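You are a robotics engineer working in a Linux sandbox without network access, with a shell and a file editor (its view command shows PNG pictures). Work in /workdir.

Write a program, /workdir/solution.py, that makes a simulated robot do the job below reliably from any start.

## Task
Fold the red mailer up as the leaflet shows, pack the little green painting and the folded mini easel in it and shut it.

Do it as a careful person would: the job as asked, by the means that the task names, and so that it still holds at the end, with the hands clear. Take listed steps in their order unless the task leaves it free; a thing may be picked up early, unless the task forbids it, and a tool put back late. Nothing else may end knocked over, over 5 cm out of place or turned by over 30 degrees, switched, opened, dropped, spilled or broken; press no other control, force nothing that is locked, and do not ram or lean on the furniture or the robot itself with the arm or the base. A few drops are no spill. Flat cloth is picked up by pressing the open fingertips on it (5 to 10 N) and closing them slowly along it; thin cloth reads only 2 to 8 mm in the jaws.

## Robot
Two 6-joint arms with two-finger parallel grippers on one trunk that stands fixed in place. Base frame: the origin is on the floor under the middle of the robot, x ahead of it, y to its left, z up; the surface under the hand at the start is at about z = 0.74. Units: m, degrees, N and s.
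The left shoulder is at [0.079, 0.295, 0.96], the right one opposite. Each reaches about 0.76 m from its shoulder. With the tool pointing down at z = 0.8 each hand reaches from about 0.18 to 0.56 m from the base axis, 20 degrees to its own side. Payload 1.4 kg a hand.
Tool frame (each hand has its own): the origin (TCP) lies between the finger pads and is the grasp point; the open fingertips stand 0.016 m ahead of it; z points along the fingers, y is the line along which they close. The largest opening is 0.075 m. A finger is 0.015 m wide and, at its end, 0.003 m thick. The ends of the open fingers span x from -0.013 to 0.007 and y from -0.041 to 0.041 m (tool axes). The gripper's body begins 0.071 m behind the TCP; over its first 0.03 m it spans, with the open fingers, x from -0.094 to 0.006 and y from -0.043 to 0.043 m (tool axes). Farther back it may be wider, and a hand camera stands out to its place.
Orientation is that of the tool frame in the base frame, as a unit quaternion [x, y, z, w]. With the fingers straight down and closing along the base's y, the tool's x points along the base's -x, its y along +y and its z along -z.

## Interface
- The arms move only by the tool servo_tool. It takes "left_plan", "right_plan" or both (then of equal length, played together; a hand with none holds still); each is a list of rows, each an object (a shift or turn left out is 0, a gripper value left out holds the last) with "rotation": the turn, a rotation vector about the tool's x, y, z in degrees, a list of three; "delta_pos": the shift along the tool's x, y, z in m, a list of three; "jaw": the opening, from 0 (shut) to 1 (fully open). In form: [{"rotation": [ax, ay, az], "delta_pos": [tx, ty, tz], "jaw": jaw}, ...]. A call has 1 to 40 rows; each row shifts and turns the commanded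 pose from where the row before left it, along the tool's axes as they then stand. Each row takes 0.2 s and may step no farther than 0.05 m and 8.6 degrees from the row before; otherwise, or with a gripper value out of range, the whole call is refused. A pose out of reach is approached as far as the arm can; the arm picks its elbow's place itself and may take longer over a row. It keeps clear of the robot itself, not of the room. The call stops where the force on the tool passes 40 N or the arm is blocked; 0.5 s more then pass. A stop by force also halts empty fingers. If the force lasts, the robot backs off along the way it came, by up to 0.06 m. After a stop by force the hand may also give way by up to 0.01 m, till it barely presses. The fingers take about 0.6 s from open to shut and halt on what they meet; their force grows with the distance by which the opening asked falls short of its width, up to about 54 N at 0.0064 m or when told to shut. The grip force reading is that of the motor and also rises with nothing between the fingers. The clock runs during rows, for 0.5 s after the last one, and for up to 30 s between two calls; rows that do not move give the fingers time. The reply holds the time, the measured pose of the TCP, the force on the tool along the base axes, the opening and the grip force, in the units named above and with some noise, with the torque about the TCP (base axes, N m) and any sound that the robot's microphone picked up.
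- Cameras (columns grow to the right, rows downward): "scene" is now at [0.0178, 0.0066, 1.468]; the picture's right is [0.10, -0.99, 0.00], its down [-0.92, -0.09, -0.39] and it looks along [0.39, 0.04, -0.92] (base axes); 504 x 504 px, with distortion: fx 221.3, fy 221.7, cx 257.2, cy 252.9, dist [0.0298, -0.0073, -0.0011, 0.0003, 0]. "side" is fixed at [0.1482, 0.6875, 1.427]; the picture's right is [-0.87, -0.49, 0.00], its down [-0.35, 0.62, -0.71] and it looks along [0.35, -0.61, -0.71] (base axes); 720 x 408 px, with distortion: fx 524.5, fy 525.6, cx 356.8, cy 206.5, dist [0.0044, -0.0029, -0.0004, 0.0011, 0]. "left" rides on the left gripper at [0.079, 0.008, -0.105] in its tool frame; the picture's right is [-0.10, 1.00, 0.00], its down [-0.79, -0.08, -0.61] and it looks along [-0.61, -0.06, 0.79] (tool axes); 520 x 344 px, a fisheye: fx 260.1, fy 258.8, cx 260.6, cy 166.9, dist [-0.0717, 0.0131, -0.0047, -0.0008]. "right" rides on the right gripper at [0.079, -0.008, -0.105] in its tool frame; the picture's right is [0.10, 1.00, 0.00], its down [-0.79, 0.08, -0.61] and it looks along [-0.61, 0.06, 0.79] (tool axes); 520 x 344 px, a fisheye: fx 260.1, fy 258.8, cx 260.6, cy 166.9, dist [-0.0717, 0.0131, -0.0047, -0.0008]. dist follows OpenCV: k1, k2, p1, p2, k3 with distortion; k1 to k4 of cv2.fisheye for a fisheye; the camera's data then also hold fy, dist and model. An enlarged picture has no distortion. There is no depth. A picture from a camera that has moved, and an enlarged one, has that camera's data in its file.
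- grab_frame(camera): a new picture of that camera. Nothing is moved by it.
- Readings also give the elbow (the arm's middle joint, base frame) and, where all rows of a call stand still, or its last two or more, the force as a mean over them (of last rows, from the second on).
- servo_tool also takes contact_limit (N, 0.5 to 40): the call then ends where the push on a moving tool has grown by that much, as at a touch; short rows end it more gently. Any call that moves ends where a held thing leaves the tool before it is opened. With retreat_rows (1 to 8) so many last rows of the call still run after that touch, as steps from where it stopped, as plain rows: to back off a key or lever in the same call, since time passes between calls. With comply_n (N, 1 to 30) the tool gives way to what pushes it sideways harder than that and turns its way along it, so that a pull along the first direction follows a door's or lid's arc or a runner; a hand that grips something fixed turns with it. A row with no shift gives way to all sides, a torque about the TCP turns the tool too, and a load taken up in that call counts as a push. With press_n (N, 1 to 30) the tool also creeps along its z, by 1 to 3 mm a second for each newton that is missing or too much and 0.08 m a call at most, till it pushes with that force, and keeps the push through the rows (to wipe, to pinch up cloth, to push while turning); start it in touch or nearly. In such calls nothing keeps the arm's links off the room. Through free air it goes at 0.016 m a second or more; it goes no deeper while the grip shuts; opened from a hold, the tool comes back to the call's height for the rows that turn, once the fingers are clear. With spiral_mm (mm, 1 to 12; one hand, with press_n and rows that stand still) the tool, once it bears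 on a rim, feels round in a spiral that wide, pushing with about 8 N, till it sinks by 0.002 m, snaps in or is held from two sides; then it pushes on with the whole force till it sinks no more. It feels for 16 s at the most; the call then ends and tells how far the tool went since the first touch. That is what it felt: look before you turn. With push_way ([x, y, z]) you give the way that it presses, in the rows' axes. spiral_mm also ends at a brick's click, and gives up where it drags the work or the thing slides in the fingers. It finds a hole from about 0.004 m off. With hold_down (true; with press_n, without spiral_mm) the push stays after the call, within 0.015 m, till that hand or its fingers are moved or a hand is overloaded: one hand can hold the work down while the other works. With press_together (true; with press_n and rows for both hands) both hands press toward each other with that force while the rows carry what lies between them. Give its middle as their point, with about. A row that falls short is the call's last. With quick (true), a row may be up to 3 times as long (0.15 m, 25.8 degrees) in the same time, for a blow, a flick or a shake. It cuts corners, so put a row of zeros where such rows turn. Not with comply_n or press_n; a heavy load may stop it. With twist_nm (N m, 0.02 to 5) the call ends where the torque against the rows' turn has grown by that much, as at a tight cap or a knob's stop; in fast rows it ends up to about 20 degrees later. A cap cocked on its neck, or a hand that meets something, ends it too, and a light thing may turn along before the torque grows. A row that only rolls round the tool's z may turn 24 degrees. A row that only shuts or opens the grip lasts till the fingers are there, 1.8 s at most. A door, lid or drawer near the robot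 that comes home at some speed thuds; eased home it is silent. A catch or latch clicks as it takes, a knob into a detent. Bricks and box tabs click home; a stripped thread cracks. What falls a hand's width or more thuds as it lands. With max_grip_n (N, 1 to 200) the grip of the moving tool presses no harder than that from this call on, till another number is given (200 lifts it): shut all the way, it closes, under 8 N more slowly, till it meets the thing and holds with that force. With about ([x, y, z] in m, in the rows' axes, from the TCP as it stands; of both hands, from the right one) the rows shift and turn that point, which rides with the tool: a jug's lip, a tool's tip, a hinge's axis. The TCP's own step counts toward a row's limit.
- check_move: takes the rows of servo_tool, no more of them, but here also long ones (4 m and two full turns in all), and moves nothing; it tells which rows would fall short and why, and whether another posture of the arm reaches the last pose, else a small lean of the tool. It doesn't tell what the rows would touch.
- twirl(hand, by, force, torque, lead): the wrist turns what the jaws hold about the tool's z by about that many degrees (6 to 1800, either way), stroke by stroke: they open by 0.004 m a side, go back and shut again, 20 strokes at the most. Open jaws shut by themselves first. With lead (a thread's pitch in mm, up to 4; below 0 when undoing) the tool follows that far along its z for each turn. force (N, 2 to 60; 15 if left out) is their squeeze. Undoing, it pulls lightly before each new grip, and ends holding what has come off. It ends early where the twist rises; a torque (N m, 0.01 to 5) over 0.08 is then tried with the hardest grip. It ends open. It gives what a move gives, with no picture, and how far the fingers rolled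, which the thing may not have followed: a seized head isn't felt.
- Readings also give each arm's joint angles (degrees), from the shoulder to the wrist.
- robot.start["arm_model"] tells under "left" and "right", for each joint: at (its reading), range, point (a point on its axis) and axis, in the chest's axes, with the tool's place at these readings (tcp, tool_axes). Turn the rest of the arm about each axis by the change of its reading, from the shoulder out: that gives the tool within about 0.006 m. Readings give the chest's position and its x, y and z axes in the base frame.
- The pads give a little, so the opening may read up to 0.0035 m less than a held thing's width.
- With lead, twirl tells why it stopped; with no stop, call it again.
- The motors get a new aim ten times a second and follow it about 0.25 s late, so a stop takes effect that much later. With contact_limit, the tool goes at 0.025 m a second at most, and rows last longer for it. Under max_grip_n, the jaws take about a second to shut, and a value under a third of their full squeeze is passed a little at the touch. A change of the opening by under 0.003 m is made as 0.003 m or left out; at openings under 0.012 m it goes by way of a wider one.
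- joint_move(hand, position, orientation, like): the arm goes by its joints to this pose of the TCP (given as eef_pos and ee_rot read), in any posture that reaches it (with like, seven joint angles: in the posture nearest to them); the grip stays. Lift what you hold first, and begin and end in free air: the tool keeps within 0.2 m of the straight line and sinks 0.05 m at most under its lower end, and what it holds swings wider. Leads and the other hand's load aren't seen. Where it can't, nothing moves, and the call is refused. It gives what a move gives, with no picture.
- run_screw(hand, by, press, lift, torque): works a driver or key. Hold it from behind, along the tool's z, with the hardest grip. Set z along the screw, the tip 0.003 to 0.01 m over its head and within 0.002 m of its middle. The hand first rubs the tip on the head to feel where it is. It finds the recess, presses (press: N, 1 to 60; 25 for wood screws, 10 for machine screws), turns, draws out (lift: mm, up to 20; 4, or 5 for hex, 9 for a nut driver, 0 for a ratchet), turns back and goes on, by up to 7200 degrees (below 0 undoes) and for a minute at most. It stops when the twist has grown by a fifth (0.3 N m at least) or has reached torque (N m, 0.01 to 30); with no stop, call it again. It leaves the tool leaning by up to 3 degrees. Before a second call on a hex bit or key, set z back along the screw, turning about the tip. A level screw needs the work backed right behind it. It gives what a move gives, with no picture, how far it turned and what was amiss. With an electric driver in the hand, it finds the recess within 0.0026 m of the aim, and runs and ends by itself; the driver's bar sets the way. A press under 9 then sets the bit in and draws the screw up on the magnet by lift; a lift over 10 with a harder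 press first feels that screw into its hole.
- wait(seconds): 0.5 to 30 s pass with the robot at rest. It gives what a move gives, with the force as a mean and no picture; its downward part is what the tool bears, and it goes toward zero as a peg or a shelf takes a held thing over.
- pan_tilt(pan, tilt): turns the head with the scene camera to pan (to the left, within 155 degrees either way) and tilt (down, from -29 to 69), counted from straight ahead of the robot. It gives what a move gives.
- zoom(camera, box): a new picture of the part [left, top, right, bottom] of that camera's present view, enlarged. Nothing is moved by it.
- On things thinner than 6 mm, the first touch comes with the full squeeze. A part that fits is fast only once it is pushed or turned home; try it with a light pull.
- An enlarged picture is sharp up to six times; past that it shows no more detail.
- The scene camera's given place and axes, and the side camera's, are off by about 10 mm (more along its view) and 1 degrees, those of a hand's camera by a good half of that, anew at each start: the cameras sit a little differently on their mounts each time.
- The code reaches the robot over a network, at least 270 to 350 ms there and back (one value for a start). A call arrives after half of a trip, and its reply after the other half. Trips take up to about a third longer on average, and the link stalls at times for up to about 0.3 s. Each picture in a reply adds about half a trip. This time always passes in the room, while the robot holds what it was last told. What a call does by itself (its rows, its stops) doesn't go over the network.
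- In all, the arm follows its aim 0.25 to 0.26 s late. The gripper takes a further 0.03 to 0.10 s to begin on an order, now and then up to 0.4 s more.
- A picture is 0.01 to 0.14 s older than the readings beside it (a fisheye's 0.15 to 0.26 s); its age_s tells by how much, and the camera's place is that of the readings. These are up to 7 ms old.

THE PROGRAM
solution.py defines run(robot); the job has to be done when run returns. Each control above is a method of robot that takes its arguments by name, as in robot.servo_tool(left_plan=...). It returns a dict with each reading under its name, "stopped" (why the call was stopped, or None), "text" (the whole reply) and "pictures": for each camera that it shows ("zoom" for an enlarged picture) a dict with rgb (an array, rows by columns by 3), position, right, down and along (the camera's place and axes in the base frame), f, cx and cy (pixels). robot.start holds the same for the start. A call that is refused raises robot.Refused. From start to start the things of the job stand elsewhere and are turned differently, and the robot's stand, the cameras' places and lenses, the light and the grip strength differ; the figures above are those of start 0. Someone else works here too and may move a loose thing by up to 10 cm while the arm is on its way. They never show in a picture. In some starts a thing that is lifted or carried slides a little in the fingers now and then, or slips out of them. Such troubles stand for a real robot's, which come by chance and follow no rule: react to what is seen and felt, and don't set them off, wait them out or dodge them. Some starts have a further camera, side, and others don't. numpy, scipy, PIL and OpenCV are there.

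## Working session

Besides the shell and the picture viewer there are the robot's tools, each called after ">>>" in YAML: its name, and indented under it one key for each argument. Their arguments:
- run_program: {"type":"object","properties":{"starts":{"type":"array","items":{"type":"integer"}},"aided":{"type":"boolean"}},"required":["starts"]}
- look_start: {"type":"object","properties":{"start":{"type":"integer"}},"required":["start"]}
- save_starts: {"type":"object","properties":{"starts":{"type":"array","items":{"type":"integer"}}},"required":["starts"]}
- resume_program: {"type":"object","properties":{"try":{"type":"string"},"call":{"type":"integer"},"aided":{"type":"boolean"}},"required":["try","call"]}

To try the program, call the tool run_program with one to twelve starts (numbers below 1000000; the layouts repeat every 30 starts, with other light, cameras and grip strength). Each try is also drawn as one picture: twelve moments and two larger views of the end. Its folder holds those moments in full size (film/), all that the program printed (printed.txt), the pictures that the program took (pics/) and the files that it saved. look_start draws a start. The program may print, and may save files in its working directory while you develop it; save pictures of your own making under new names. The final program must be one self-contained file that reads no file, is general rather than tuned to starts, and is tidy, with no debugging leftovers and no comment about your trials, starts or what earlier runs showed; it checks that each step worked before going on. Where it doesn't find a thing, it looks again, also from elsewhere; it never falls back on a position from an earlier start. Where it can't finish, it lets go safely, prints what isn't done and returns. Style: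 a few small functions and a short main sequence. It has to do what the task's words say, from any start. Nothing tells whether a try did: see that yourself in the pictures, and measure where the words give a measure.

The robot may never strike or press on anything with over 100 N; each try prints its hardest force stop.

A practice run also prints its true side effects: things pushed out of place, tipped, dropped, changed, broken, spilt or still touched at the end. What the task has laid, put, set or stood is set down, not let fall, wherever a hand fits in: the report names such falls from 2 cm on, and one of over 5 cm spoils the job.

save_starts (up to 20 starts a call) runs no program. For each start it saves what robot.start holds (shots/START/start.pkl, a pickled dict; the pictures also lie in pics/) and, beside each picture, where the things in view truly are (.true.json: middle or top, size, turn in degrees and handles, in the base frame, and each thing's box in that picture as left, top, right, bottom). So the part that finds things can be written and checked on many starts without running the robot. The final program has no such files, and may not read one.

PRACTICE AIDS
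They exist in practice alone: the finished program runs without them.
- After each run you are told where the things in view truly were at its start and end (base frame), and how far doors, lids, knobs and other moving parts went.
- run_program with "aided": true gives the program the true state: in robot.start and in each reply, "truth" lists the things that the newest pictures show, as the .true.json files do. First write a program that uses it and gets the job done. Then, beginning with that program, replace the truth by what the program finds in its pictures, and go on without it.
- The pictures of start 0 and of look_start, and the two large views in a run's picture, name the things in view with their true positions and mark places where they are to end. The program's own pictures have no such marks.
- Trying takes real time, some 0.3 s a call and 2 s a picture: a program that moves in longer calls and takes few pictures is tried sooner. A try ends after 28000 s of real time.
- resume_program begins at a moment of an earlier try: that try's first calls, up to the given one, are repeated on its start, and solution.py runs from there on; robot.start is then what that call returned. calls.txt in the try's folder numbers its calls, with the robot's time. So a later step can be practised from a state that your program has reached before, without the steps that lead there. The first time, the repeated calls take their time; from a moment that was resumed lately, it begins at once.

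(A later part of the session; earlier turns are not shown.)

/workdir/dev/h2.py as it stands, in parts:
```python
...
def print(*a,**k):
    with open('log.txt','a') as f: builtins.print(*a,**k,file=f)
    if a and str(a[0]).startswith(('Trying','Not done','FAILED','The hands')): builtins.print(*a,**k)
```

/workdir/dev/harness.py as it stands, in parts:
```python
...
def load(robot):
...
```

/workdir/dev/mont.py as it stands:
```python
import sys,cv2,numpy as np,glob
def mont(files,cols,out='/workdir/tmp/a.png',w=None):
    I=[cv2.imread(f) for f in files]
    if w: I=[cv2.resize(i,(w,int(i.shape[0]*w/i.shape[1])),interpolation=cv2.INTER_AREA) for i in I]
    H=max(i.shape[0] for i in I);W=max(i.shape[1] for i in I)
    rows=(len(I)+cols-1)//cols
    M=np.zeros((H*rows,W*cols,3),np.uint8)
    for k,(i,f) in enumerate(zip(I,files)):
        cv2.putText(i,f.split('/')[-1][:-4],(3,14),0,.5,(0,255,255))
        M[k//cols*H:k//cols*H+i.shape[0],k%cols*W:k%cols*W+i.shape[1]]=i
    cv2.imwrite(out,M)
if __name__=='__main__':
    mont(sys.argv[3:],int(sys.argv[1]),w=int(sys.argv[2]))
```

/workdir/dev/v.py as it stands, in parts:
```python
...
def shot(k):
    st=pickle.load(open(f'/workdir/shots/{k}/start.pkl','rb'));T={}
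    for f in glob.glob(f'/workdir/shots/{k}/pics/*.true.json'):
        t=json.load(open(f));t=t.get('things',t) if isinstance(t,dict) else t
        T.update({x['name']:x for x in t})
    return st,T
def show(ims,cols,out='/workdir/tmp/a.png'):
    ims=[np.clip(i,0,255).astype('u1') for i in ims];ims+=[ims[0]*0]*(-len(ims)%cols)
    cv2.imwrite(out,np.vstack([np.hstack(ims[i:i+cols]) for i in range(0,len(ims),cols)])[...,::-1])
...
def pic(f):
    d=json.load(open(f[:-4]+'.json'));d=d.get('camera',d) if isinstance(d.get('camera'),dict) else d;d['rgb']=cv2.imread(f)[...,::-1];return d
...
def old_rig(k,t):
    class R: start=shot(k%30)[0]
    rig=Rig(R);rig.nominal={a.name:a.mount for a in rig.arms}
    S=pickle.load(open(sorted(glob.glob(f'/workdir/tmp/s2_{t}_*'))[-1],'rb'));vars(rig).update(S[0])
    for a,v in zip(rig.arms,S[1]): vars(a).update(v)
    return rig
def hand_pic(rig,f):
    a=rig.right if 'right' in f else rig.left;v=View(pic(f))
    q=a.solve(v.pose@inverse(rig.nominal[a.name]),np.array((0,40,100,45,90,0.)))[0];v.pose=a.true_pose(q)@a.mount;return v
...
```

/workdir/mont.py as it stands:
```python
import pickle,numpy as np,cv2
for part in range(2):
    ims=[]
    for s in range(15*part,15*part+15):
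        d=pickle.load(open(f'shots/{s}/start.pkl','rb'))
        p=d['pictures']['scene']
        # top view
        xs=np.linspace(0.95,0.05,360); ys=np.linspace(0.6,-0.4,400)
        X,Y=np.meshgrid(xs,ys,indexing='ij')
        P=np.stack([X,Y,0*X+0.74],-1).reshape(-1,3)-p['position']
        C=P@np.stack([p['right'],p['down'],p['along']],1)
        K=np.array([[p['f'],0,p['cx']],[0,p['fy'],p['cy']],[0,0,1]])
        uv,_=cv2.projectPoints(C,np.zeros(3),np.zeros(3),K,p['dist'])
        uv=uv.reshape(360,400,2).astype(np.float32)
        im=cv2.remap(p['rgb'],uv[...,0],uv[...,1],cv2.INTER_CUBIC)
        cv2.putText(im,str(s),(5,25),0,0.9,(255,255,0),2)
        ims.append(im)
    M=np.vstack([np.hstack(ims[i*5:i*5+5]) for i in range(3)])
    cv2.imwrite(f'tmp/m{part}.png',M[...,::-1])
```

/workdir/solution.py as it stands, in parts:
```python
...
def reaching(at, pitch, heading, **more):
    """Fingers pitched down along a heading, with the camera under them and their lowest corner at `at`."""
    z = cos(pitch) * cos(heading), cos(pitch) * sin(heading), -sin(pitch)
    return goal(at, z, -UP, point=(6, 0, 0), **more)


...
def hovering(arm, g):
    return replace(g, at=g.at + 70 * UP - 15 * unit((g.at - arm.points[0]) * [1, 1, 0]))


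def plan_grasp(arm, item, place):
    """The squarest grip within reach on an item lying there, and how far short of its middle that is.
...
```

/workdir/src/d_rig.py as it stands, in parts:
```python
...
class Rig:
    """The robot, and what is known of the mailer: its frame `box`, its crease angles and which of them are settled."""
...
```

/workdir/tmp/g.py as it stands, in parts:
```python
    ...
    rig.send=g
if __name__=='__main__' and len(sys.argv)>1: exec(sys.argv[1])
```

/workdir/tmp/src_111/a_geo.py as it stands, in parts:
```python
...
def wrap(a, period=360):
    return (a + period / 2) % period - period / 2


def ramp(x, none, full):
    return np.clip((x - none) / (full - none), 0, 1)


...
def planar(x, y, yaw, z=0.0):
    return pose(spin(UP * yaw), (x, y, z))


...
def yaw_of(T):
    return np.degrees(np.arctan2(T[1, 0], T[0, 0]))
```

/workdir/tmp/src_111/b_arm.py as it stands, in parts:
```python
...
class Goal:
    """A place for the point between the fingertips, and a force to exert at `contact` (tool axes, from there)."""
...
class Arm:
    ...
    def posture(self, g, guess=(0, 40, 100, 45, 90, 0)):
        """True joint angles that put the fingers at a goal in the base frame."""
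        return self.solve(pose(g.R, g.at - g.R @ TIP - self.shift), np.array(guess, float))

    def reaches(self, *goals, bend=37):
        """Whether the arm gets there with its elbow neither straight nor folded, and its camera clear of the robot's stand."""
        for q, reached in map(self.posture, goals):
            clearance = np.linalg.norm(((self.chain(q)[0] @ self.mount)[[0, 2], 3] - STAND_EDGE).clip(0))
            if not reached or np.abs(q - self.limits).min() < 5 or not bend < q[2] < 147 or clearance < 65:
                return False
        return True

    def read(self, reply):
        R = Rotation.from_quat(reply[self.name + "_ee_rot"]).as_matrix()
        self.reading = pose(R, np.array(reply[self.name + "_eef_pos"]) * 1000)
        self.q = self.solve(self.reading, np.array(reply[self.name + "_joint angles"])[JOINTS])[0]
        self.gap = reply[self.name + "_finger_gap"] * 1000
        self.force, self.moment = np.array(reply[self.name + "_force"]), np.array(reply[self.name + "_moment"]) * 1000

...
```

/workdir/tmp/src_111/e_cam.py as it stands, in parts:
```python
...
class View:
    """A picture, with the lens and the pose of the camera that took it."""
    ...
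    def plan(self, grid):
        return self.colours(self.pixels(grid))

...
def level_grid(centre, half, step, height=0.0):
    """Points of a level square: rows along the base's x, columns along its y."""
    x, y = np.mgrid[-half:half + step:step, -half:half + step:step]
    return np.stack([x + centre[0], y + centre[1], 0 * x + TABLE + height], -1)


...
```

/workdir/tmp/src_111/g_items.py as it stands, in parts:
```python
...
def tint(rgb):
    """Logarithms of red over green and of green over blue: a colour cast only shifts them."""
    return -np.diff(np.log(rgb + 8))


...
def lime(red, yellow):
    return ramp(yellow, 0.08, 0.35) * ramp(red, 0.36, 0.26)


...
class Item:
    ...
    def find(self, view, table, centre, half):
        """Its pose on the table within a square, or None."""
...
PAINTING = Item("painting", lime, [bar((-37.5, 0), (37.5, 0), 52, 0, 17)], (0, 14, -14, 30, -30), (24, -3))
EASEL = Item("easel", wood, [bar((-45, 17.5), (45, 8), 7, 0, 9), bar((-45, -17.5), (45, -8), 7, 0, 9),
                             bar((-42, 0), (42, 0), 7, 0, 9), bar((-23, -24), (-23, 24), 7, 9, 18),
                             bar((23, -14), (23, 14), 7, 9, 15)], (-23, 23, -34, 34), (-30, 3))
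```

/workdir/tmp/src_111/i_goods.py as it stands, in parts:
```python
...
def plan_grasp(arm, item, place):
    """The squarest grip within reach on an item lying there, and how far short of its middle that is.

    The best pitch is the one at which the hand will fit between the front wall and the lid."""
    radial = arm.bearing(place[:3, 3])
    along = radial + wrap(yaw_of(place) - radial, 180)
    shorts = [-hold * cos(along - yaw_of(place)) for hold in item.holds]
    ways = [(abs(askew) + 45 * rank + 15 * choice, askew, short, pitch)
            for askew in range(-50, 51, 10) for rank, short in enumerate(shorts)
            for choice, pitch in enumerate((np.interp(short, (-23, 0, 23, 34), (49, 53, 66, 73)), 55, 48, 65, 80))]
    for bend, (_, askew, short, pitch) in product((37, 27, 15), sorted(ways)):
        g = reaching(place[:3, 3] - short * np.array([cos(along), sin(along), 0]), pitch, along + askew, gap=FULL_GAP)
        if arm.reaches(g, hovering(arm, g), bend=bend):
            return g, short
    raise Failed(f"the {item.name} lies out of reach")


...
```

```bash
cd /workdir; for k in 121 122 129 130 134 139 145 123 131 124 141; do echo == $k $(grep -m1 "back ear\|lbe=9" runs/111_start$k/log.txt | grep -o "lbe=[0-9]*" ); grep -A22 -m1 "drawn" runs/111_start$k/log.txt | sed '/slide_tray/,$d' | grep -v "^#.*ease_back\|clamped\|raised" | cut -c1-130 | head -17; done
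```

```text
== 121 lbe=91
   drawn back=92 rbe=85 lt=2 | R[4 -6 -10] f[0 -1 8] g0.0 L[1 -4 0] f[5 -3 26] g0.0
   ease 86 back=86 li=12 | R[2 -8 -9] f[1 -2 3] g0.0 L[0 -2 -2] f[2 -3 15] g9.7
   ease 89 back=87 | R[3 -6 -8] f[0 2 2] g0.0 L[0 -2 -2] f[1 -4 15] g9.7
   ease 91 back=88 | R[3 -5 -8] f[0 1 3] g0.0 L[0 -2 -2] f[1 -3 14] g9.7
#21 clamp_back_wall 1 1 y-0    | g 0 2 f 3 25
   alone  | R[-1 1 -1] f[0 -2 -1] g0.0 L[2 -3 -4] f[2 -3 21] g2.2
   rolled rfe=90 ro=90 rt=70 ri=110 | R[-1 2 1] f[-1 0 0] g8.4 L[2 -2 -4] f[2 -3 22] g2.1
   >> heard: click, click
   stroke rt=81 ri=100 | R[-1 1 -2] f[0 0 14] g9.5 L[2 -2 -3] f[0 -2 19] g2.1
== 122 lbe=90
   drawn back=92 rbe=87 lt=2 | R[3 -4 -7] f[0 -1 8] g0.0 L[0 -3 0] f[6 -4 26] g0.0
   ease 86 back=88 li=12 | R[4 -7 -8] f[0 -1 2] g0.0 L[0 -2 -2] f[1 -6 16] g9.7
#19 clamp_back_wall 0 1 y-1    | g 0 2 f 2 27
   alone  | R[-1 2 1] f[0 -2 0] g0.0 L[1 -2 -4] f[2 -6 26] g2.2
   rolled rfe=90 ro=90 rt=73 ri=107 | R[0 4 2] f[-2 2 0] g8.6 L[1 0 -4] f[2 -5 24] g2.2
   stroke  | R[0 2 1] f[2 -6 25] g8.6 L[1 0 -4] f[1 -2 22] g2.2
   stroke rt=81 ri=99 | R[0 -1 -5] f[0 1 7] g9.7 L[1 0 -4] f[2 -4 22] g2.2
== 129 lbe=90
   drawn back=92 lid=-4 rbe=87 lt=3 | R[2 -6 -5] f[1 -3 11] g0.0 L[2 -1 -1] f[7 -3 27] g0.0
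   ease 86 back=88 lfe=93 li=12 | R[3 -8 -7] f[0 -2 2] g0.0 L[2 -3 -2] f[4 -5 18] g9.5
#18 clamp_back_wall -0 0 y-0    | g 0 2 f 4 17
   alone  | R[2 0 -1] f[0 -3 -2] g0.0 L[3 -3 -4] f[0 0 17] g2.1
   rolled rfe=90 ro=90 rt=68 ri=112 | R[-1 3 0] f[-4 2 -4] g8.4 L[3 -3 -3] f[1 -1 16] g2.1
   >> heard: click, click
   stroke rt=80 ri=100 | R[0 0 -4] f[-1 0 8] g9.4 L[2 -4 -4] f[1 -1 17] g2.1
== 130 lbe=91
   drawn back=92 lid=-5 lt=2 | R[1 0 -3] f[2 -2 14] g0.0 L[2 -3 -1] f[6 -4 27] g0.0
   ease 86 li=12 | R[2 -5 -7] f[-1 -2 2] g0.0 L[1 -3 -1] f[2 -7 16] g10.1
   ease 84 rbe=82 | R[4 -7 -10] f[0 2 3] g0.0 L[1 -3 -1] f[1 -7 16] g10.1
   ease 81 back=88 | R[3 -6 -9] f[0 -2 2] g0.0 L[1 -2 -1] f[1 -5 15] g10.1
#21 clamp_back_wall 0 1 y-0    | g 0 2 f 3 26
   alone lid=-0 | R[-2 4 -2] f[0 -3 0] g0.0 L[2 -4 -3] f[2 -4 23] g2.2
   rolled rfe=90 ro=90 rt=69 ri=111 | R[-2 2 0] f[-5 5 -3] g8.3 L[2 -2 -3] f[2 -3 21] g2.2
   >> heard: click, click
   stroke rt=80 ri=100 | R[-1 0 -5] f[-1 1 6] g9.4 L[2 -2 -3] f[3 -5 22] g2.2
== 134 lbe=90
   drawn back=92 rbe=84 lt=4 | R[4 -6 -8] f[2 -1 7] g0.0 L[4 -5 -2] f[6 -4 28] g0.0
   ease 86 back=87 lfe=92 li=10 | R[4 -8 -9] f[0 1 1] g0.0 L[3 -3 -2] f[1 -5 15] g9.0
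   ease 87  | R[3 -7 -8] f[0 1 3] g0.0 L[3 -3 -2] f[1 -4 15] g9.0
   ease 89 back=88 | R[4 -7 -8] f[0 0 4] g0.0 L[3 -3 -2] f[1 -4 14] g9.0
#19 clamp_back_wall 0 2 y-0    | g 0 2 f 3 26
   alone  | R[-1 3 1] f[0 -3 0] g0.0 L[4 -4 -4] f[1 -3 23] g2.2
   rolled rfe=90 ro=90 rt=69 ri=111 | R[-1 3 2] f[-2 3 3] g8.3 L[4 -3 -4] f[2 -4 22] g2.2
   >> heard: click, click
   stroke rt=81 ri=99 | R[0 0 -4] f[-1 1 7] g9.4 L[4 -3 -4] f[2 -4 22] g2.2
== 139 lbe=90
   drawn back=92 rbe=86 lt=3 | R[4 -3 -5] f[2 -1 9] g0.0 L[0 -4 1] f[6 -5 25] g0.0
   ease 86 back=88 li=11 | R[4 -6 -7] f[0 1 3] g0.0 L[0 -3 -1] f[1 -5 15] g10.0
#20 clamp_back_wall 1 2 y-1    | g 0 2 f 3 26
   alone  | R[0 3 1] f[0 -3 0] g0.0 L[1 -3 -3] f[2 -6 24] g2.2
   rolled rfe=90 ro=90 rt=75 ri=105 | R[-1 4 2] f[-2 0 0] g8.4 L[1 -2 -3] f[2 -3 22] g2.2
   >> heard: click, click
   stroke rt=81 ri=100 | R[0 1 -3] f[0 2 6] g9.4 L[1 -2 -3] f[0 -4 23] g2.2
== 145 lbe=91
   drawn back=92 lid=-4 lt=3 | R[3 -1 -5] f[2 -3 11] g0.0 L[1 -3 0] f[6 -4 27] g0.0
   ease 86 back=90 rbe=88 li=12 | R[3 -6 -8] f[1 -1 2] g0.0 L[1 -3 -2] f[1 -5 14] g9.9
#21 clamp_back_wall 0 0 y-0  rbe=87  | g 0 2 f 3 20
   alone  | R[0 0 0] f[-1 -3 0] g0.0 L[1 -4 -4] f[1 -2 20] g2.1
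   rolled rfe=90 ro=90 rt=69 ri=111 | R[0 3 1] f[-1 2 1] g8.4 L[1 -4 -4] f[0 -2 19] g2.1
   >> heard: click, click
   stroke rt=82 ri=99 | R[2 1 -3] f[-2 2 7] g9.3 L[1 -4 -4] f[1 -2 20] g2.1
== 123 lbe=90
   drawn back=27 rbe=82 lt=3 li=11 | R[9 -10 -16] f[2 0 0] g0.0 L[2 -3 0] f[7 -4 28] g0.0
Trying again: the mailer's back panel is not folded.
#19 attempt 0 0 y0    | g 73 75 f 3 18
   drawn back=32 rbe=71 lfe=93 | R[9 -10 -15] f[0 0 1] g0.0 L[2 -2 0] f[6 -4 26] g0.0
Trying again: the mailer's back panel is not folded.
#21 attempt 0 0 y-0  rbe=71  | g 73 75 f 3 15
   drawn  | R[9 -9 -16] f[1 1 0] g0.0 L[2 -3 0] f[8 -4 28] g0.0
Not done: folding the mailer, packing the painting and the easel, shutting the lid, because the mailer's back panel is not folded.
== 131 lbe=90
   drawn back=27 rbe=81 lt=2 li=13 | R[10 -9 -15] f[1 -1 1] g0.0 L[0 -2 0] f[7 -5 27] g0.0
Trying again: the mailer's back panel is not folded.
#20 attempt 0 0 y-0    | g 73 75 f 2 13
   drawn back=32 rbe=71 | R[9 -10 -14] f[1 0 0] g0.0 L[2 -2 0] f[7 -3 26] g0.0
Trying again: the mailer's back panel is not folded.
#22 attempt 3 1 y0  rbe=71  | g 73 75 f 3 14
   drawn back=31 | R[10 -12 -15] f[1 0 0] g0.0 L[1 -2 0] f[6 -4 26] g0.0
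Not done: folding the mailer, packing the painting and the easel, shutting the lid, because the mailer's back panel is not folded.
== 124 lbe=90
   drawn back=90 rbe=80 lt=5 | R[6 -8 -10] f[0 0 5] g0.0 L[2 -1 -1] f[6 -4 26] g0.0
   ease 86 back=81 li=11 | R[3 -8 -8] f[0 -2 3] g0.0 L[1 -2 -2] f[3 -7 18] g10.1
   ease 91 back=84 | R[3 -7 -8] f[-1 -1 3] g0.0 L[1 -2 -2] f[3 -7 17] g10.1
   ease 94 back=86 | R[3 -5 -7] f[1 0 5] g0.0 L[1 -2 -2] f[2 -5 18] g10.1
   ease 97 back=88 | R[4 -4 -6] f[1 0 4] g0.0 L[1 -1 -2] f[2 -6 17] g10.1
#23 clamp_back_wall 1 3 y-1    | g 0 2 f 4 24
   alone  | R[-2 -1 -1] f[0 -3 -1] g0.0 L[2 -2 -4] f[2 -4 23] g2.2
   rolled rfe=90 rbe=90 ro=90 rt=67 ri=113 | R[0 2 -1] f[-3 3 0] g8.4 L[1 -1 -4] f[0 -3 20] g2.2
   stroke  | R[-1 -2 -3] f[0 0 13] g9.4 L[1 -1 -4] f[2 -2 19] g2.2
   stroke rt=63 ri=116 | R[0 -4 0] f[2 -4 28] g8.5 L[1 0 -4] f[1 -2 19] g2.2
   stroke  | R[0 -4 -2] f[-1 -1 20] g9.4 L[1 0 -4] f[1 -2 20] g2.2
   stroke  | R[1 -3 0] f[2 -6 27] g8.5 L[1 0 -4] f[0 0 18] g2.2
Trying again: the tabs of the right side wall do not click home.
#24 attempt -2 -7 y-1  back=44 rbe=89 rt=42 li=16  | g 75 75 f 28 23
   drawn back=49 rbe=99 ro=57 rt=38 ri=71 | R[2 34 14] f[0 5 14] g0.0 L[0 -5 0] f[7 -5 26] g0.0
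Trying again: the mailer's back panel is not folded.
== 141 lbe=90
   drawn back=92 rbe=83 lt=2 | R[6 -7 -10] f[0 0 5] g0.0 L[0 -5 0] f[6 -4 26] g0.0
   ease 86 back=87 lfe=94 li=11 | R[6 -10 -11] f[-1 -2 3] g0.0 L[1 -4 -1] f[2 -4 15] g10.1
   ease 87  | R[5 -9 -10] f[-1 0 3] g0.0 L[1 -4 -1] f[2 -4 14] g10.1
   ease 89 back=88 | R[6 -8 -10] f[0 1 3] g0.0 L[1 -3 -1] f[2 -3 14] g10.1
#23 clamp_back_wall -0 1 y-1    | g 0 2 f 3 23
   alone  | R[1 1 0] f[0 -3 0] g0.0 L[1 -4 -4] f[2 -2 22] g2.3
   rolled front=92 rfe=90 rbe=90 ro=90 rt=64 ri=116 | R[-1 2 0] f[-5 4 -5] g8.4 L[1 -4 -3] f[2 -3 21] g2.3
   stroke  | R[0 0 -2] f[0 -2 16] g9.1 L[1 -3 -3] f[1 -3 20] g2.3
   stroke rt=60 ri=119 | R[0 -4 1] f[1 -4 27] g8.6 L[1 -3 -3] f[2 0 18] g2.3
   stroke  | R[0 -3 -5] f[-1 -1 17] g9.3 L[0 -3 -4] f[2 -2 20] g2.3
   stroke  | R[1 -2 -4] f[-1 1 9] g9.3 L[0 -3 -4] f[2 -2 20] g2.3
Trying again: the tabs of the right side wall do not click home.
#24 attempt 1 -4 y-1  back=45 rbe=89 rt=42  | g 75 75 f 27 23
   drawn back=49 rbe=94 ro=53 rt=36 ri=74 | R[7 35 13] f[1 7 13] g0.0 L[-2 -7 -1] f[5 -5 27] g0.0
Trying again: the mailer's back panel is not folded.
#26 attempt -1 -15 y-11 * back=51 ro=39 rt=60  rt:60/29 back:51/48 | g 73 75 f 5 13
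l8:41 Not done: folding the mailer, packing the painting and the easel, shutting the lid, because the mailer cannot be made out.
```

```bash
cd /workdir; for k in 121 122 129 130 134 139 145 123 131 124 141; do echo "$k: $(grep -v '^#' runs/111_start$k/log.txt | grep -o '[a-z0-9]* \?front=[0-9]*' | sed 's/ front//' | tr '\n' ' ')"; done; sed -n '/^#.*stand_front/,/fold_back_ear/p' runs/111_start141/log.txt | cut -c1-140;  sed -n '/^#.*stand_front/,/fold_back_ear/p' runs/111_start124/log.txt | cut -c1-140; cat runs/111_start126/log.txt | cut -c1-150; tail -22 runs/111_start122/log.txt | cut -c1-150; grep -B3 -A2 "Trying" runs/111_start134/log.txt | cut -c1-150; for k in 139 145; do head -4 runs/111_start$k/log.txt | cut -c1-150; done
```

```text
121: pried=11 pried=59 154=156 rel=94 e115=86 pinched=91 rel=89 e115=87 pinched=92 rel=89 
122: pried=50 pre=25 pried=82 152=153 rel=92 e115=85 pinched=92 rel=88 e115=85 pinched=92 rel=89 rolled=87 stroke=88 
129: pried=10 pried=56 154=155 rel=94 e115=86 pinched=92 rel=89 e115=86 pinched=92 rel=89 
130: pried=50 pre=25 pried=80 153=156 rel=94 e115=87 pinched=92 rel=89 e115=88 pinched=92 rel=90 
134: pried=12 pried=58 152=156 rel=94 e115=86 pinched=92 rel=90 e115=87 pinched=92 rel=91 
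139: pre=1 pried=50 pre=25 pried=81 158=159 rel=96 e115=87 pinched=92 rel=90 e115=88 pinched=92 rel=90 
145: pried=9 pried=56 154=155 rel=94 e115=86 pinched=91 rel=90 e115=86 pinched=92 rel=89 
123: pried=10 pried=58 160=159 rel=96 e115=88 pinched=90 rel=92 e115=88 pinched=92 rel=90 
131: pried=49 pre=25 pried=83 153=156 rel=94 e115=87 pinched=92 rel=90 e115=87 pinched=92 rel=89 
124: pried=10 pried=54 157=159 rel=96 e115=87 pinched=91 rel=92 e115=88 pinched=92 rel=91 
141: pried=12 pried=60 152=156 rel=94 e115=86 pinched=91 rel=88 e115=87 pinched=92 rolled=92 
#13 stand_front 0 0 y-0  front=93  lfe:0/-36 rfe:0/-36 | g 0 0 f 26 27
   e115 front=86 rfe=116 | R[-2 -2 1] f[2 0 1] g43.9 L[2 -3 -1] f[5 0 26] g0.0
   pinched front=91 rfe=172 | R[7 -2 -2] f[8 1 3] g5.1 L[2 -3 -1] f[4 1 25] g0.0
   rel front=88 rfe=97 | R[1 2 1] f[-2 0 -1] g42.2 L[2 -3 -1] f[4 1 25] g0.0
#14 fold_front_ear 0 1 y0  rfe=96 lfe=-38  | g 42 0 f 9 26
   e115 front=87 lfe=114 | R[2 -4 -1] f[3 0 25] g0.0 L[-4 -1 2] f[2 -1 1] g43.5
   pinched front=92 lfe=172 | R[3 -4 -1] f[4 0 27] g0.0 L[10 -3 -3] f[11 1 8] g4.2
   rel lfe=97 | R[2 -4 -1] f[4 2 27] g0.0 L[-2 3 1] f[0 0 -1] g43.1
#15 fold_front_ear 0 -0 y0  lfe=96  | g 0 43 f 27 14
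   pre  | R[1 -6 -1] f[11 -2 10] g0.0 L[-1 0 -3] f[3 -6 24] g0.0
   pried rbe=46 | R[2 -6 -3] f[8 -3 5] g0.0 L[-1 0 -3] f[4 -6 23] g0.0
#16 fold_back_ear 3 3 y0  rbe=90  | g 0 0 f 19 25
#12 stand_front 0 0 y0  front=95  rfe:0/-42 lfe:0/-42 | g 0 0 f 28 26
   e115 front=87 rfe=116 | R[-2 -2 2] f[1 2 0] g45.2 L[3 -2 -2] f[3 1 25] g0.0
   pinched front=91 rfe=172 | R[7 -3 -2] f[8 1 4] g5.0 L[3 -2 -2] f[4 1 24] g0.0
   rel front=92 rfe=98 | R[-2 2 -1] f[0 0 -2] g42.4 L[2 -2 -1] f[3 1 25] g0.0
#13 fold_front_ear 0 1 y0  rfe=96 lfe=-38  | g 42 0 f 9 26
   e115 front=88 lfe=114 | R[0 -5 -1] f[3 0 24] g0.0 L[-4 1 1] f[2 -2 1] g44.0
   pinched front=92 lfe=172 | R[1 -5 -1] f[4 1 25] g0.0 L[9 -3 -3] f[11 0 9] g4.6
   rel front=91 lfe=97 | R[0 -5 -1] f[4 1 25] g0.0 L[0 5 1] f[0 0 -2] g42.4
#14 fold_front_ear -0 0 y0  lfe=96  | g 0 42 f 26 14
   pre  | R[-1 -5 -1] f[10 -4 8] g0.0 L[3 0 -5] f[4 -7 28] g0.0
   pried rbe=49 | R[0 -5 -1] f[7 -4 5] g0.0 L[3 1 -4] f[3 -7 25] g0.0
#15 fold_back_ear 3 5 y-0  rbe=90  | g 0 0 f 17 29
   >> stopped in row 3 (right hand): the force on the tool passed its limit at 46 N (the readings are from after the stop); the commanded pose is now 
Trying again: stopped in row 3 (right hand): the force on the tool passed its limit at 46 N (the readings are from after the stop); the commanded pose
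#3 attempt 0 -0 y0    | g 75 75 f 6 3
   >> stopped in row 3 (right hand): the force on the tool passed its limit at 46 N (the readings are from after the stop); the commanded pose is now 
Trying again: stopped in row 3 (right hand): the force on the tool passed its limit at 46 N (the readings are from after the stop); the commanded pose
#4 attempt -0 -0 y-0    | g 75 75 f 6 2
   >> stopped in row 3 (right hand): the force on the tool passed its limit at 49 N (the readings are from after the stop); the commanded pose is now 
Not done: folding the mailer, packing the painting and the easel, shutting the lid, because stopped in row 3 (right hand): the force on the tool passe
down [-2.8  0.9] [-1.7 -0.2 -0.9] f 1.1 easel gap 47.5 short 22.61
#25 lay_in_tray 0 -0 y0    | g 48 74 f 5 1
down [-1.1 -1.1] [-1.3 -2.6  0.5] f 9.2 #26 lay_in_tray -1 0 y-0    | g 73 74 f 10 1
corners [-51.3 -35.5] [-3.2 55.5]
     true folded mini easel [-27.   8.  12.] yaw 2 tilt 0
#27 shut_lid 0 0 y0    | g 73 74 f 3 3
#28 let_go_lid -2 -1 y-1  rw=166  | g 4 75 f 13 9
#29 let_go_lid 1 2 y1  lw=164  | g 75 4 f 12 13
#30 fold_flap -0 0 y0  flap=10  | g 75 4 f 0 0
#31 fold_flap 0 2 y1  flap=109  | g 35 5 f 7 11
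#32 let_go_lid -0 -1 y-0 *   | g 35 75 f 5 3
#33 check_shut -1 1 y2  rw=90 lw=90  lw:90/103 rw:90/104 | g 63 0 f 14 16
lid 82.99
Trying again: the lid does not stay shut.
#34 attempt -0 0 y-0  lid=44 flap=55  lw:91/103 | g 75 75 f 1 1
#35 shut_lid 0 0 y-0    lw:91/103 rw:92/104 | g 75 75 f 3 3
#36 open_lid 0 -0 y0  lid=36  | g 0 0 f 5 16
Trying again: the lid does not open again.
#37 attempt -0 -0 y-0    | g 75 75 f 2 2
#38 shut_lid 0 0 y-0    | g 75 75 f 3 2
#39 open_lid 0 -0 y0    | g 0 0 f 3 17
Not done: shutting the lid, because the lid does not open again.
down [-1.8  0. ] [ 0.  -0.2 -1.2] f 0.1 painting gap 51.5 short -0.96
   >> stopped in row 3 (right hand): the force on the tool passed its limit at 40 N (the readings are from after the stop); the commanded pose is now 
Trying again: stopped in row 3 (right hand): the force on the tool passed its limit at 40 N (the readings are from after the stop); the commanded pose
down [-8.3  3.8] [ 9.6 -7.1  5.3] f 16.7 #3 attempt -0 -0 y-0    | g 74 75 f 19 5
down [-3.2  2.5] [-0.   0.4 -1.7] f 2.6 painting gap 51.7 short -2.01
down [-3.  -3.2] [ 0.6  1.  -0.1] f 6.3 painting gap 0.0 short -3.01
Trying again: the painting is not in the hand.
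#3 attempt 0 0 y-0    | g 75 75 f 8 5
down [-2.1 -2.7] [1.3 0.6 0.8] f 6.0 painting gap 52.0 short -1.09
down [-3.4 -1. ] [ 0.9 -1.1 -1.2] f 8.0 painting gap 0.0 short -5.26
Trying again: the painting is not in the hand.
#3 attempt -0 0 y-0    | g 75 75 f 9 4
down [-3.2 -2.3] [ 1.5 -0.9 -1. ] f 10.7 painting gap 51.6 short -4.35
```

```bash
cd /workdir; grep -A8 "painting gap" runs/111_start122/log.txt | tail -9 | cut -c1-150; for k in 121 129 130 134 139 145; do grep "true little" runs/111_start$k/log.txt | sed 's/.*painting//' | tr '\n' ' '; grep "true fold" runs/111_start$k/log.txt | sed 's/.*easel//'; done; sed -n 46,64p runs/111_start126/calls.txt | cut -c1-200; ls runs/111_start126/pics | grep png | tail -8 | tr '\n' ' '; ls runs/111_start126/film | tr '\n' ' '; python3 dev/mont.py 2 520 $(ls runs/111_start126/pics/*right.png | tail -1) $(ls runs/111_start122/pics/*right.png | tail -1) $(ls runs/111_start122/pics/*zoom.png | tail -1) runs/111_start126/film/08*
```

```text
down [-2.7  2. ] [ 1.3  0.2 -0.7] f 7.8 painting gap 51.8 short -2.79
#23 lay_in_tray -0 1 y-0    | g 52 74 f 8 3
down [-2.7 -3. ] [1.  0.9 0.9] f 5.4 #24 lay_in_tray -2 0 y-0    | g 75 74 f 6 1
corners [ -1.1 -35.6] [51.5 39.8]
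     true little green painting [25.  2. 11.] yaw 2 tilt 0
corners [  6.4 -33.4] [58.9 42. ]
     true little green painting [31.  3. 11.] yaw 5 tilt 0
corners [365.1 -42.6] [420.5  52.8]
down [-2.8  0.9] [-1.7 -0.2 -0.9] f 1.1 easel gap 47.5 short 22.61
 [24.   0.4 11. ] yaw 0 tilt 0  [31.   1.5 11. ] yaw 3 tilt 0  [-28.  -1.  12.] yaw 1 tilt 0
 [26. -2. 11.] yaw 0 tilt 0  [33. -1. 11.] yaw 4 tilt 0  [-28.   -0.5  12. ] yaw 1 tilt 0
 [23.  2. 11.] yaw 1 tilt 0  [31.  4. 11.] yaw 5 tilt 0  [-25.   7.  12.] yaw -3 tilt 0
 [23.  0. 11.] yaw -1 tilt 0  [33.  1. 11.] yaw 2 tilt 0  [-29.   9.  12.] yaw 1 tilt 0
 [25.   1.4 11. ] yaw 0 tilt 0  [32.9  3.6 11. ] yaw 3 tilt 0  [-27.2   9.5  12. ] yaw 1 tilt 0
 [24.  -1.6 11. ] yaw 0 tilt 0  [31.  -0.5 11. ] yaw 4 tilt 0  [-28.   -1.5  12. ] yaw 2 tilt 0
46 97.8 s zoom
47 99.4 s wait
48 101.8 s servo_tool
49 102.2 s zoom
50 107.7 s servo_tool
51 108.1 s grab_frame
52 110.9 s servo_tool
53 113.0 s servo_tool
54 114.0 s servo_tool
55 115.1 s servo_tool
56 117.8 s servo_tool
57 121.9 s servo_tool
58 123.0 s joint_move
59 124.0 s joint_move
60 124.4 s zoom
61 126.0 s wait
62 128.5 s servo_tool
63 128.8 s zoom
64 134.4 s servo_tool
064_zoom.png 067_right.png 078_zoom.png 082_zoom.png 084_right.png 095_zoom.png 098_zoom.png 101_right.png 00_0s.png 01_6s.png 02_24s.png 03_37s.png 04_56s.png 05_66s.png 06_87s.png 07_98s.png 08_114s.png 09_128s.png 10_161s.png 11_177s.png 
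```

View /workdir/tmp/a.png

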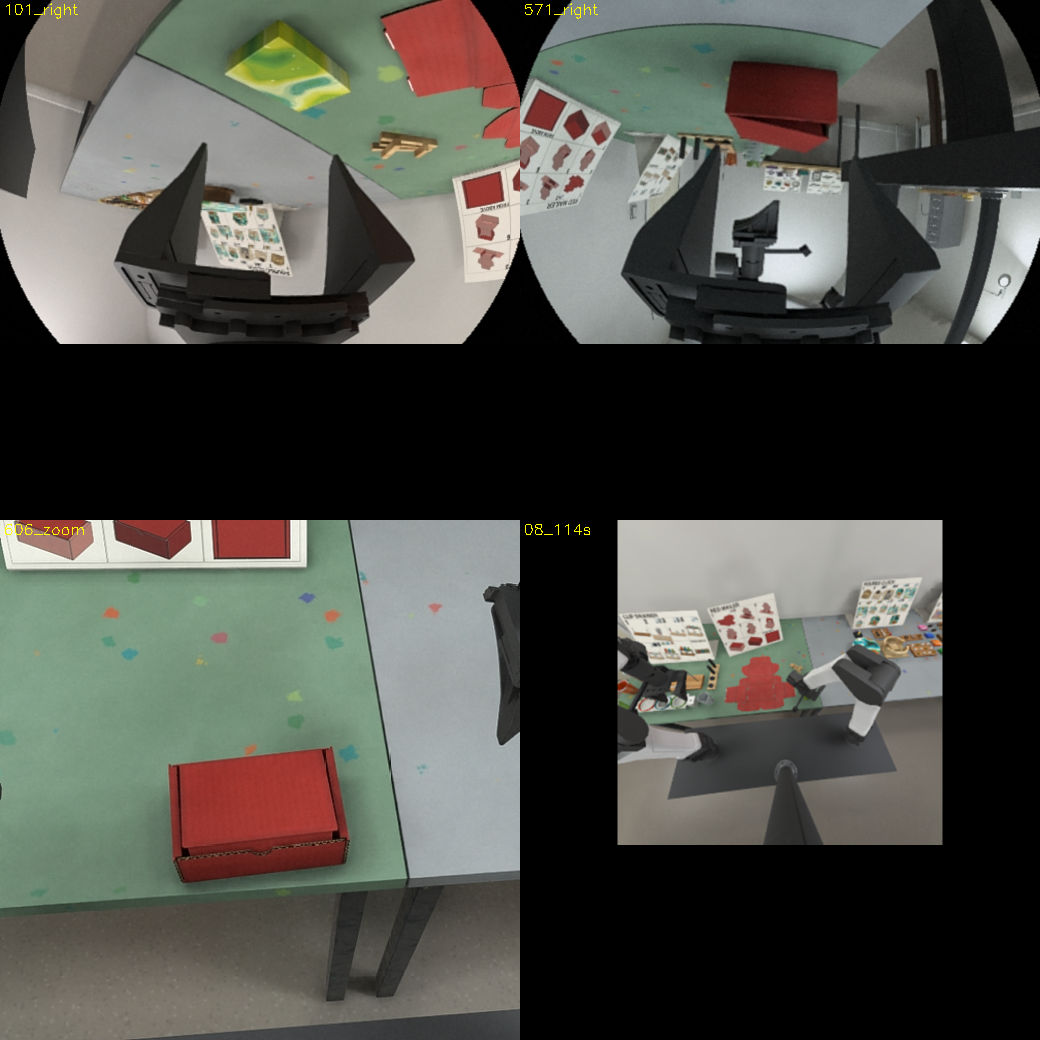

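```bash
cd /workdir; cat > tmp/p.py <<'E'
exec(open('dev/v.py').read())
class R: start=shot(14)[0]
rig=Rig(R);a=rig.right
print(a.limits)
for h in (96,-84,76,-64):
    for p in (40,48,55,65,80,90):
        g=reaching((324,-174,740),p,h,gap=75) if p<90 else reaching((324,-174,740),89,h,gap=75)
        print(h,p,a.reaches(g),a.reaches(hovering(a,g)),a.posture(g),a.posture(hovering(a,g))[0])
E
python3 tmp/p.py; grep "true little" runs/111_start122/log.txt; grep -o "little green painting middle[^;]*" -h runs/111_start122/*.txt | tail -2
```

```text
[[-148.  -88.    2.  -88.    2. -118.]
 [ 173.  118.  175.   88.  178.  118.]]
96 40 True True (array([  3.9,  30.3, 133.5,  18.6,  40. , -93.2]), np.True_) [  2.7  14.6 133.5  35.9  40.1 -95.2]
96 48 True True (array([  8.6,  26.6, 134.9,  16.1,  48.1, -86.4]), np.True_) [  7.6  11.  134.1  33.5  48.  -87.8]
96 55 True True (array([ 13. ,  24.5, 135. ,  15.6,  55.3, -81.4]), np.True_) [ 12.3   9.1 133.7  32.8  55.2 -82.4]
96 65 True True (array([ 19.4,  23.4, 133.7,  16.7,  65.7, -75.2]), np.True_) [ 19.    8.5 132.1  33.4  65.7 -75.7]
96 80 True True (array([ 28.7,  25.7, 128.9,  21.5,  80.8, -67. ]), np.True_) [ 28.8  11.7 127.6  36.8  80.8 -66.9]
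96 90 True True (array([ 33.6,  29.2, 124.7,  25.7,  89.1, -62.3]), np.True_) [ 34.   15.6 123.9  40.1  89.1 -62. ]
-84 40 False False (array([ 42.3,  46.7, 103.5,  65. , 128.1, 118. ]), np.False_) [ 43.1  34.4 105.8  75.5 127.7 118. ]
-84 48 False False (array([ 39.4,  40.5, 110.4,  55.5, 124. , 118. ]), np.False_) [ 40.   28.  111.4  67.3 123.7 118. ]
-84 55 False False (array([ 36.3,  35.7, 115.7,  48. , 119.7, 118. ]), np.False_) [ 36.8  23.  115.9  60.9 119.5 118. ]
-84 65 False False (array([ 31.1,  30.1, 122.3,  38.8, 112.5, 117.4]), np.True_) [ 31.5  16.9 121.6  52.9 112.4 117.7]
-84 80 True True (array([ 22.2,  25.3, 129.7,  27.8,  99.6, 106.4]), np.True_) [ 22.1  11.1 128.3  43.4  99.6 106.3]
-84 90 True True (array([ 16.5,  24.7, 132.5,  23. ,  91. , 100.5]), np.True_) [ 16.    9.8 131.3  39.1  91.  100. ]
76 40 False False (array([  5.2,  23.8, 150.2, -15.3,  43.6, -61.6]), np.True_) [  3.8   2.7 149.5   7.8  43.2 -63.5]
76 48 False True (array([ 10.1,  20.9, 147.6,  -8.8,  52.4, -58.9]), np.True_) [  9.1   1.5 146.3  12.8  52.  -60.1]
76 55 True True (array([ 14.5,  19.9, 144.6,  -2.9,  59.7, -56.5]), np.True_) [ 13.7   1.9 142.9  17.2  59.5 -57.3]
76 65 True True (array([ 20.3,  20.7, 139. ,   5.5,  69.6, -53. ]), np.True_) [ 20.    4.5 137.2  23.6  69.5 -53.3]
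76 80 True True (array([ 28.1,  26. , 128.5,  18.7,  82.6, -47.5]), np.True_) [ 28.1  12.  127.3  34.   82.6 -47.4]
76 90 True True (array([ 31.9,  31.1, 121.2,  27. ,  89.3, -44.1]), np.True_) [ 32.2  17.9 120.7  40.7  89.3 -43.8]
-64 40 False False (array([ 45.8,  39. , 117.6,  45.3, 136.1, 118. ]), np.False_) [ 46.8  25.6 118.8  58.5 135.7 118. ]
-64 48 True True (array([ 41.7,  33.6, 122.2,  37.9, 130.1, 110.8]), np.True_) [ 42.6  20.1 122.2  52.1 129.9 111.9]
-64 55 True True (array([ 37.8,  30. , 125.2,  32.9, 124.2, 104.3]), np.True_) [ 38.5  16.3 124.6  47.7 124.1 105.1]
-64 65 True True (array([ 31.7,  26.6, 128.1,  28. , 114.9,  96.3]), np.True_) [ 32.1  12.7 126.8  43.4 114.8  96.7]
-64 80 True True (array([ 22.1,  25.5, 129.3,  24.5, 100. ,  86. ]), np.True_) [ 21.9  11.4 127.9  40.  100.   85.9]
-64 90 True True (array([ 16.4,  27. , 128.4,  24.4,  91. ,  80.4]), np.True_) [ 16.   12.9 127.4  39.5  91.   80. ]
     true little green painting [25.  2. 11.] yaw 2 tilt 0
     true little green painting [31.  3. 11.] yaw 5 tilt 0
```

```bash
cd /workdir; cat runs/111_start126/saved.txt runs/111_start134/saved.txt | head -6; cat > tmp/p.py <<'E'
exec(open('dev/v.py').read())
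def st(run,k,i=0):
    t=open(f'runs/{run}_start{k}/saved.txt').read().split('\n')[i].split()[-1]
    rig=old_rig(k,t)
    for a in rig.arms: a.goal=Goal(**a.goal)
    return rig
if __name__=='__main__':
  for k in (126,134):
    rig=st(111,k);a=rig.right
    fs=sorted(glob.glob(f'runs/111_start{k}/pics/*.png'));fs=[f for f in fs if 62<int(f.split('/')[-1][:3])<105]
    p0=None
    for f in fs:
        if 'zoom' in f:
            v=View(pic(f),rig.correction);p=PAINTING.find(v,rig.tints['scene'],(480,-190),410)
        else: p=PAINTING.find(hand_pic(rig,f),rig.tints['right'],p0[:3,3],130)
        if p is None: print(f[-13:],None);continue
        p0=p;g,s=plan_grasp(a,PAINTING,p);print(f[-13:],p[:2,3],yaw_of(p).round(),'->',np.degrees(np.arctan2(g.R[1,2],g.R[0,2])).round(),np.degrees(np.arcsin(-g.R[2,2])).round(),s)
E
python3 tmp/p.py
```

```text
SAVED put_aside 99.4
SAVED put_aside 126.0
SAVED put_aside 152.6
SAVED put_aside 99.0
SAVED put_aside 143.1
SAVED put_aside 171.7
/064_zoom.png [ 307.1 -180.8] 4.0 -> 4.0 80.0 0.0
067_right.png [ 303.1 -187.8] 16.0 -> 16.0 80.0 0.0
/078_zoom.png [ 309.1 -165.7] 152.0 -> -58.0 53.0 -0.0
/082_zoom.png [ 308.1 -181.8] 4.0 -> 4.0 80.0 0.0
084_right.png [ 302.1 -188.8] 12.0 -> 12.0 80.0 0.0
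/095_zoom.png [ 310.1 -165.7] 152.0 -> -58.0 53.0 -0.0
/098_zoom.png [ 308.1 -181.8] 4.0 -> 4.0 80.0 0.0
101_right.png [ 308.1 -186.8] 20.0 -> 20.0 80.0 0.0
/063_zoom.png [ 399.7 -272.7] 88.0 -> 88.0 53.0 0.0
066_right.png [ 395.7 -273.7] 88.0 -> 88.0 53.0 0.0
/086_zoom.png None
/089_zoom.png [ 426.3 -489.4] 152.0 -> -28.0 53.0 -0.0
092_right.png [ 421.3 -490.4] 156.0 -> -24.0 53.0 -0.0
```

```bash
cd /workdir; cat > tmp/p.py <<'E'
exec(open('dev/v.py').read())
import os
def st(run,k,i=0):
    d=f'runs/{run}_start{k}';t=open(d+'/saved.txt').read().split('\n')[i].split()[-1]
    class R: start=shot(k%30)[0]
    rig=Rig(R);rig.nominal={a.name:a.mount for a in rig.arms}
    C=pickle.load(open(d+'/look_03.pkl','rb'))[2]
    Ss=[pickle.load(open(f,'rb')) for f in glob.glob(f'tmp/s2_{t}_*')];S=min(Ss,key=lambda S:np.abs(S[0]['correction']-C).max())
    vars(rig).update(S[0])
    for a,v in zip(rig.arms,S[1]): vars(a).update(v);a.goal=Goal(**a.goal)
    return rig
if __name__=='__main__':
  ims=[]
  for k,c,ns in ((126,(324,-174),('064_zoom','067_right','101_right')),(134,(405,-271),('063_zoom','066_right'))):
    rig=st(111,k)
    for n in ns:
        f=f'runs/111_start{k}/pics/{n}.png';cam='scene' if 'zoom' in n else 'right'
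        v=View(pic(f),rig.correction) if cam=='scene' else hand_pic(rig,f)
        p=PAINTING.find(v,rig.tints[cam],c,130);print(n,p[:2,3],yaw_of(p))
        grid=level_grid(c,100,1);rgb=v.plan(grid);ev=lime(*np.moveaxis(tint(rgb)-rig.tints[cam],-1,0))*ramp(rgb[...,1],40,70)
        ims+=[np.vstack([rgb,np.dstack([ev*255]*3)])]
  show(ims,5)
E
python3 tmp/p.py; cat src/e_cam.py | sed -n 1,60p
```

```text
064_zoom [ 327. -171.] 4.0
067_right [ 324. -173.] 4.0
101_right [ 325. -174.] 8.0
063_zoom [ 400. -273.] 88.0
066_right [ 396. -273.] 88.0


# ---------------------------------------------------------------- pictures

TABLE = 740.0


class View:
    """A picture, with the lens and the pose of the camera that took it."""

    def __init__(self, picture, correction=np.eye(4)):
        self.lens, self.rgb = picture, picture["rgb"].astype(np.float32)
        R = Rotation.from_matrix(np.array([picture[k] for k in ("right", "down", "along")]).T).as_matrix()
        self.pose = correction @ pose(R, np.array(picture["position"]) * 1000)

    def pixels(self, points, camera=None):
        local = apply(inverse(self.pose if camera is None else camera), points)
        x, y = np.moveaxis(local[..., :2] / local[..., 2:].clip(1), -1, 0)
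        r2, k = x * x + y * y + 1e-12, self.lens.get("dist", [0] * 5)
        if self.lens.get("model") == "fisheye":
            angle = np.arctan(np.sqrt(r2))
            gain = angle * np.polyval([*k[::-1], 1], angle ** 2) / np.sqrt(r2)
        else:
            gain = np.polyval([k[1], k[0], 1], r2.clip(0, 3))
        f = self.lens["f"]
        return np.stack([x * gain * f + self.lens["cx"], y * gain * self.lens.get("fy", f) + self.lens["cy"]], -1)

    def colours(self, pixels):
        """The colours at an array of pixels; black outside the picture."""
        return cv2.remap(self.rgb, pixels.astype(np.float32), None, cv2.INTER_LINEAR)

    def plan(self, grid):
        return self.colours(self.pixels(grid))

    def shadow(self, points):
        """The outline of the part of the table that a convex body hides from the camera."""
        eye = self.pose[:3, 3]
        rays = points - eye
        return cv2.convexHull(np.float32(eye + rays * (TABLE - eye[2]) / rays[:, 2:])[:, :2].copy())[:, 0]


def level_grid(centre, half, step, height=0.0):
    """Points of a level square: rows along the base's x, columns along its y."""
    x, y = np.mgrid[-half:half + step:step, -half:half + step:step]
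    return np.stack([x + centre[0], y + centre[1], 0 * x + TABLE + height], -1)


def redness(rgb):
    return (rgb[..., 0] - rgb[..., 1]) / (rgb[..., 0] + rgb[..., 1] + 10)
```

View /workdir/tmp/a.png

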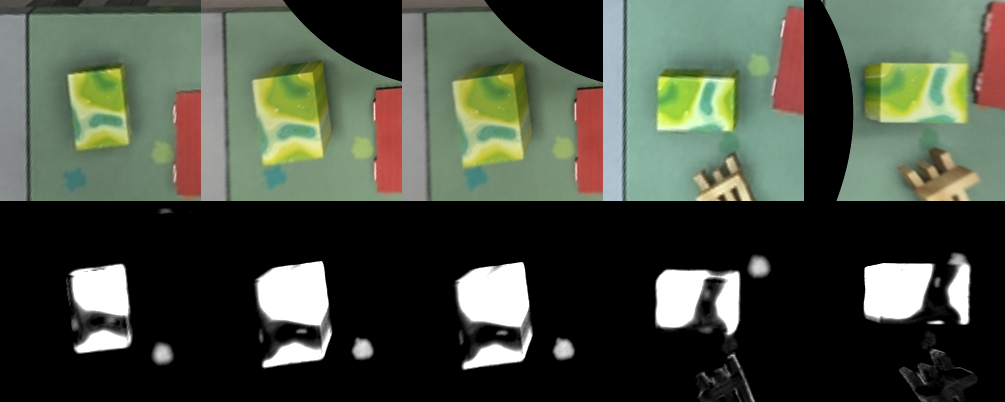

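```bash
cd /workdir; cp tmp/p.py dev/st.py; sed -i '/^if __name__/,$d' dev/st.py; sed -i 's/ways = \[(abs(askew) + 45 \* rank/ways = [(askew ** 2 \/ 6 + 45 * rank/' src/i_goods.py; cat > tmp/p.py <<'E'
exec(open('dev/v.py').read())
class R: start=shot(14)[0]
rig=Rig(R);a=rig.right
def d(it,x,y,yaw):
    try: g,s=plan_grasp(a,it,planar(x,y,yaw,740))
    except Failed: return None
    return wrap(np.degrees(np.arctan2(g.R[1,2],g.R[0,2]))-yaw,180),np.degrees(np.arcsin(-g.R[2,2])),s
for k in range(30):
    T=shot(k)[1]
    for it,n in ((PAINTING,'little green painting'),(EASEL,'folded mini easel')):
        t=T[n];x,y=np.array(t['centre'][:2])*1000
        for f in ((90,) if it is PAINTING else (90,-90)):
            r=d(it,x,y,t['yaw']+f)
            if r is None or abs(r[0])>5 or r[1]>70: print(k,it.name,int(x),int(y),r and np.round(r),end='; ')
print()
for x in (250,300,350,450,550,650,700,740):
    print(x,' | '.join(' '.join('%3s'%('X' if r is None else '%.0f'%abs(r[0])) for r in [d(PAINTING,x,y,w) for w in range(0,180,30)]) for y in (-300,-150,0)))
E
python3 tmp/p.py; grep -A3 "^13[0-9] \|servo" runs/111_start134/calls.txt | sed -n 52,62p | tr '\n' ';'
```

```text
3 easel 616 -110 [-30.  49. -23.]; 3 easel 616 -110 [-30.  48.  23.]; 5 painting 294 -11 [10. 53.  0.]; 6 painting 324 -174 [-0. 80. -0.]; 8 easel 646 -95 [-10.  49. -23.]; 10 easel 646 -89 [ 40.  48. -23.]; 10 easel 646 -89 [ 40.  48. -23.]; 11 painting 661 -153 [20. 48.  0.]; 16 painting 588 -130 [-10.  53.  -0.]; 17 painting 296 -206 [ 0. 80.  0.]; 19 easel 658 -111 [30. 48. 23.]; 19 easel 658 -111 [30. 48. 23.]; 22 painting 327 71 [-10.  53.   0.]; 25 easel 636 -119 [-30.  49. -23.]; 25 easel 636 -119 [-30.  48.  23.]; 29 easel 664 -301 [-20.  48.  23.]; 29 easel 664 -301 [-20.  48. -23.]; 
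250   0  20  30   X  30  40 |   0  10   0   0   0  20 |   0  10   0   0   0  20
300   0   0  10   0  10   0 |   0   0   0   0   0   0 |   0   0   0   0   0   0
350   0   0   0   0   0   0 |   0   0   0   0   0   0 |   0   0   0   0   0   0
450   0   0   0   0   0   0 |   0   0   0   0   0   0 |   0   0   0   0   0   0
550   0   0   0   0   0   0 |   0   0   0   0   0   0 |   0   0   0   0  30   0
650   0   0  10  40  10   0 |   0   0  10  30  30  10 |  10   0  20  50   X  40
700   0   0  30  50  30   0 |  10  10  30  50  50  20 |   X   X   X   X   X   X
740   0  20  50   X  50  20 |   0  10   X   X   X   X |   X   X   X   X   X   X
54 116.2 s servo_tool;55 117.8 s servo_tool;56 119.4 s servo_tool;57 125.0 s servo_tool;58 126.5 s servo_tool;59 128.2 s servo_tool;60 130.0 s servo_tool;61 131.7 s servo_tool;62 132.9 s servo_tool;63 135.1 s servo_tool;64 139.2 s servo_tool;
```

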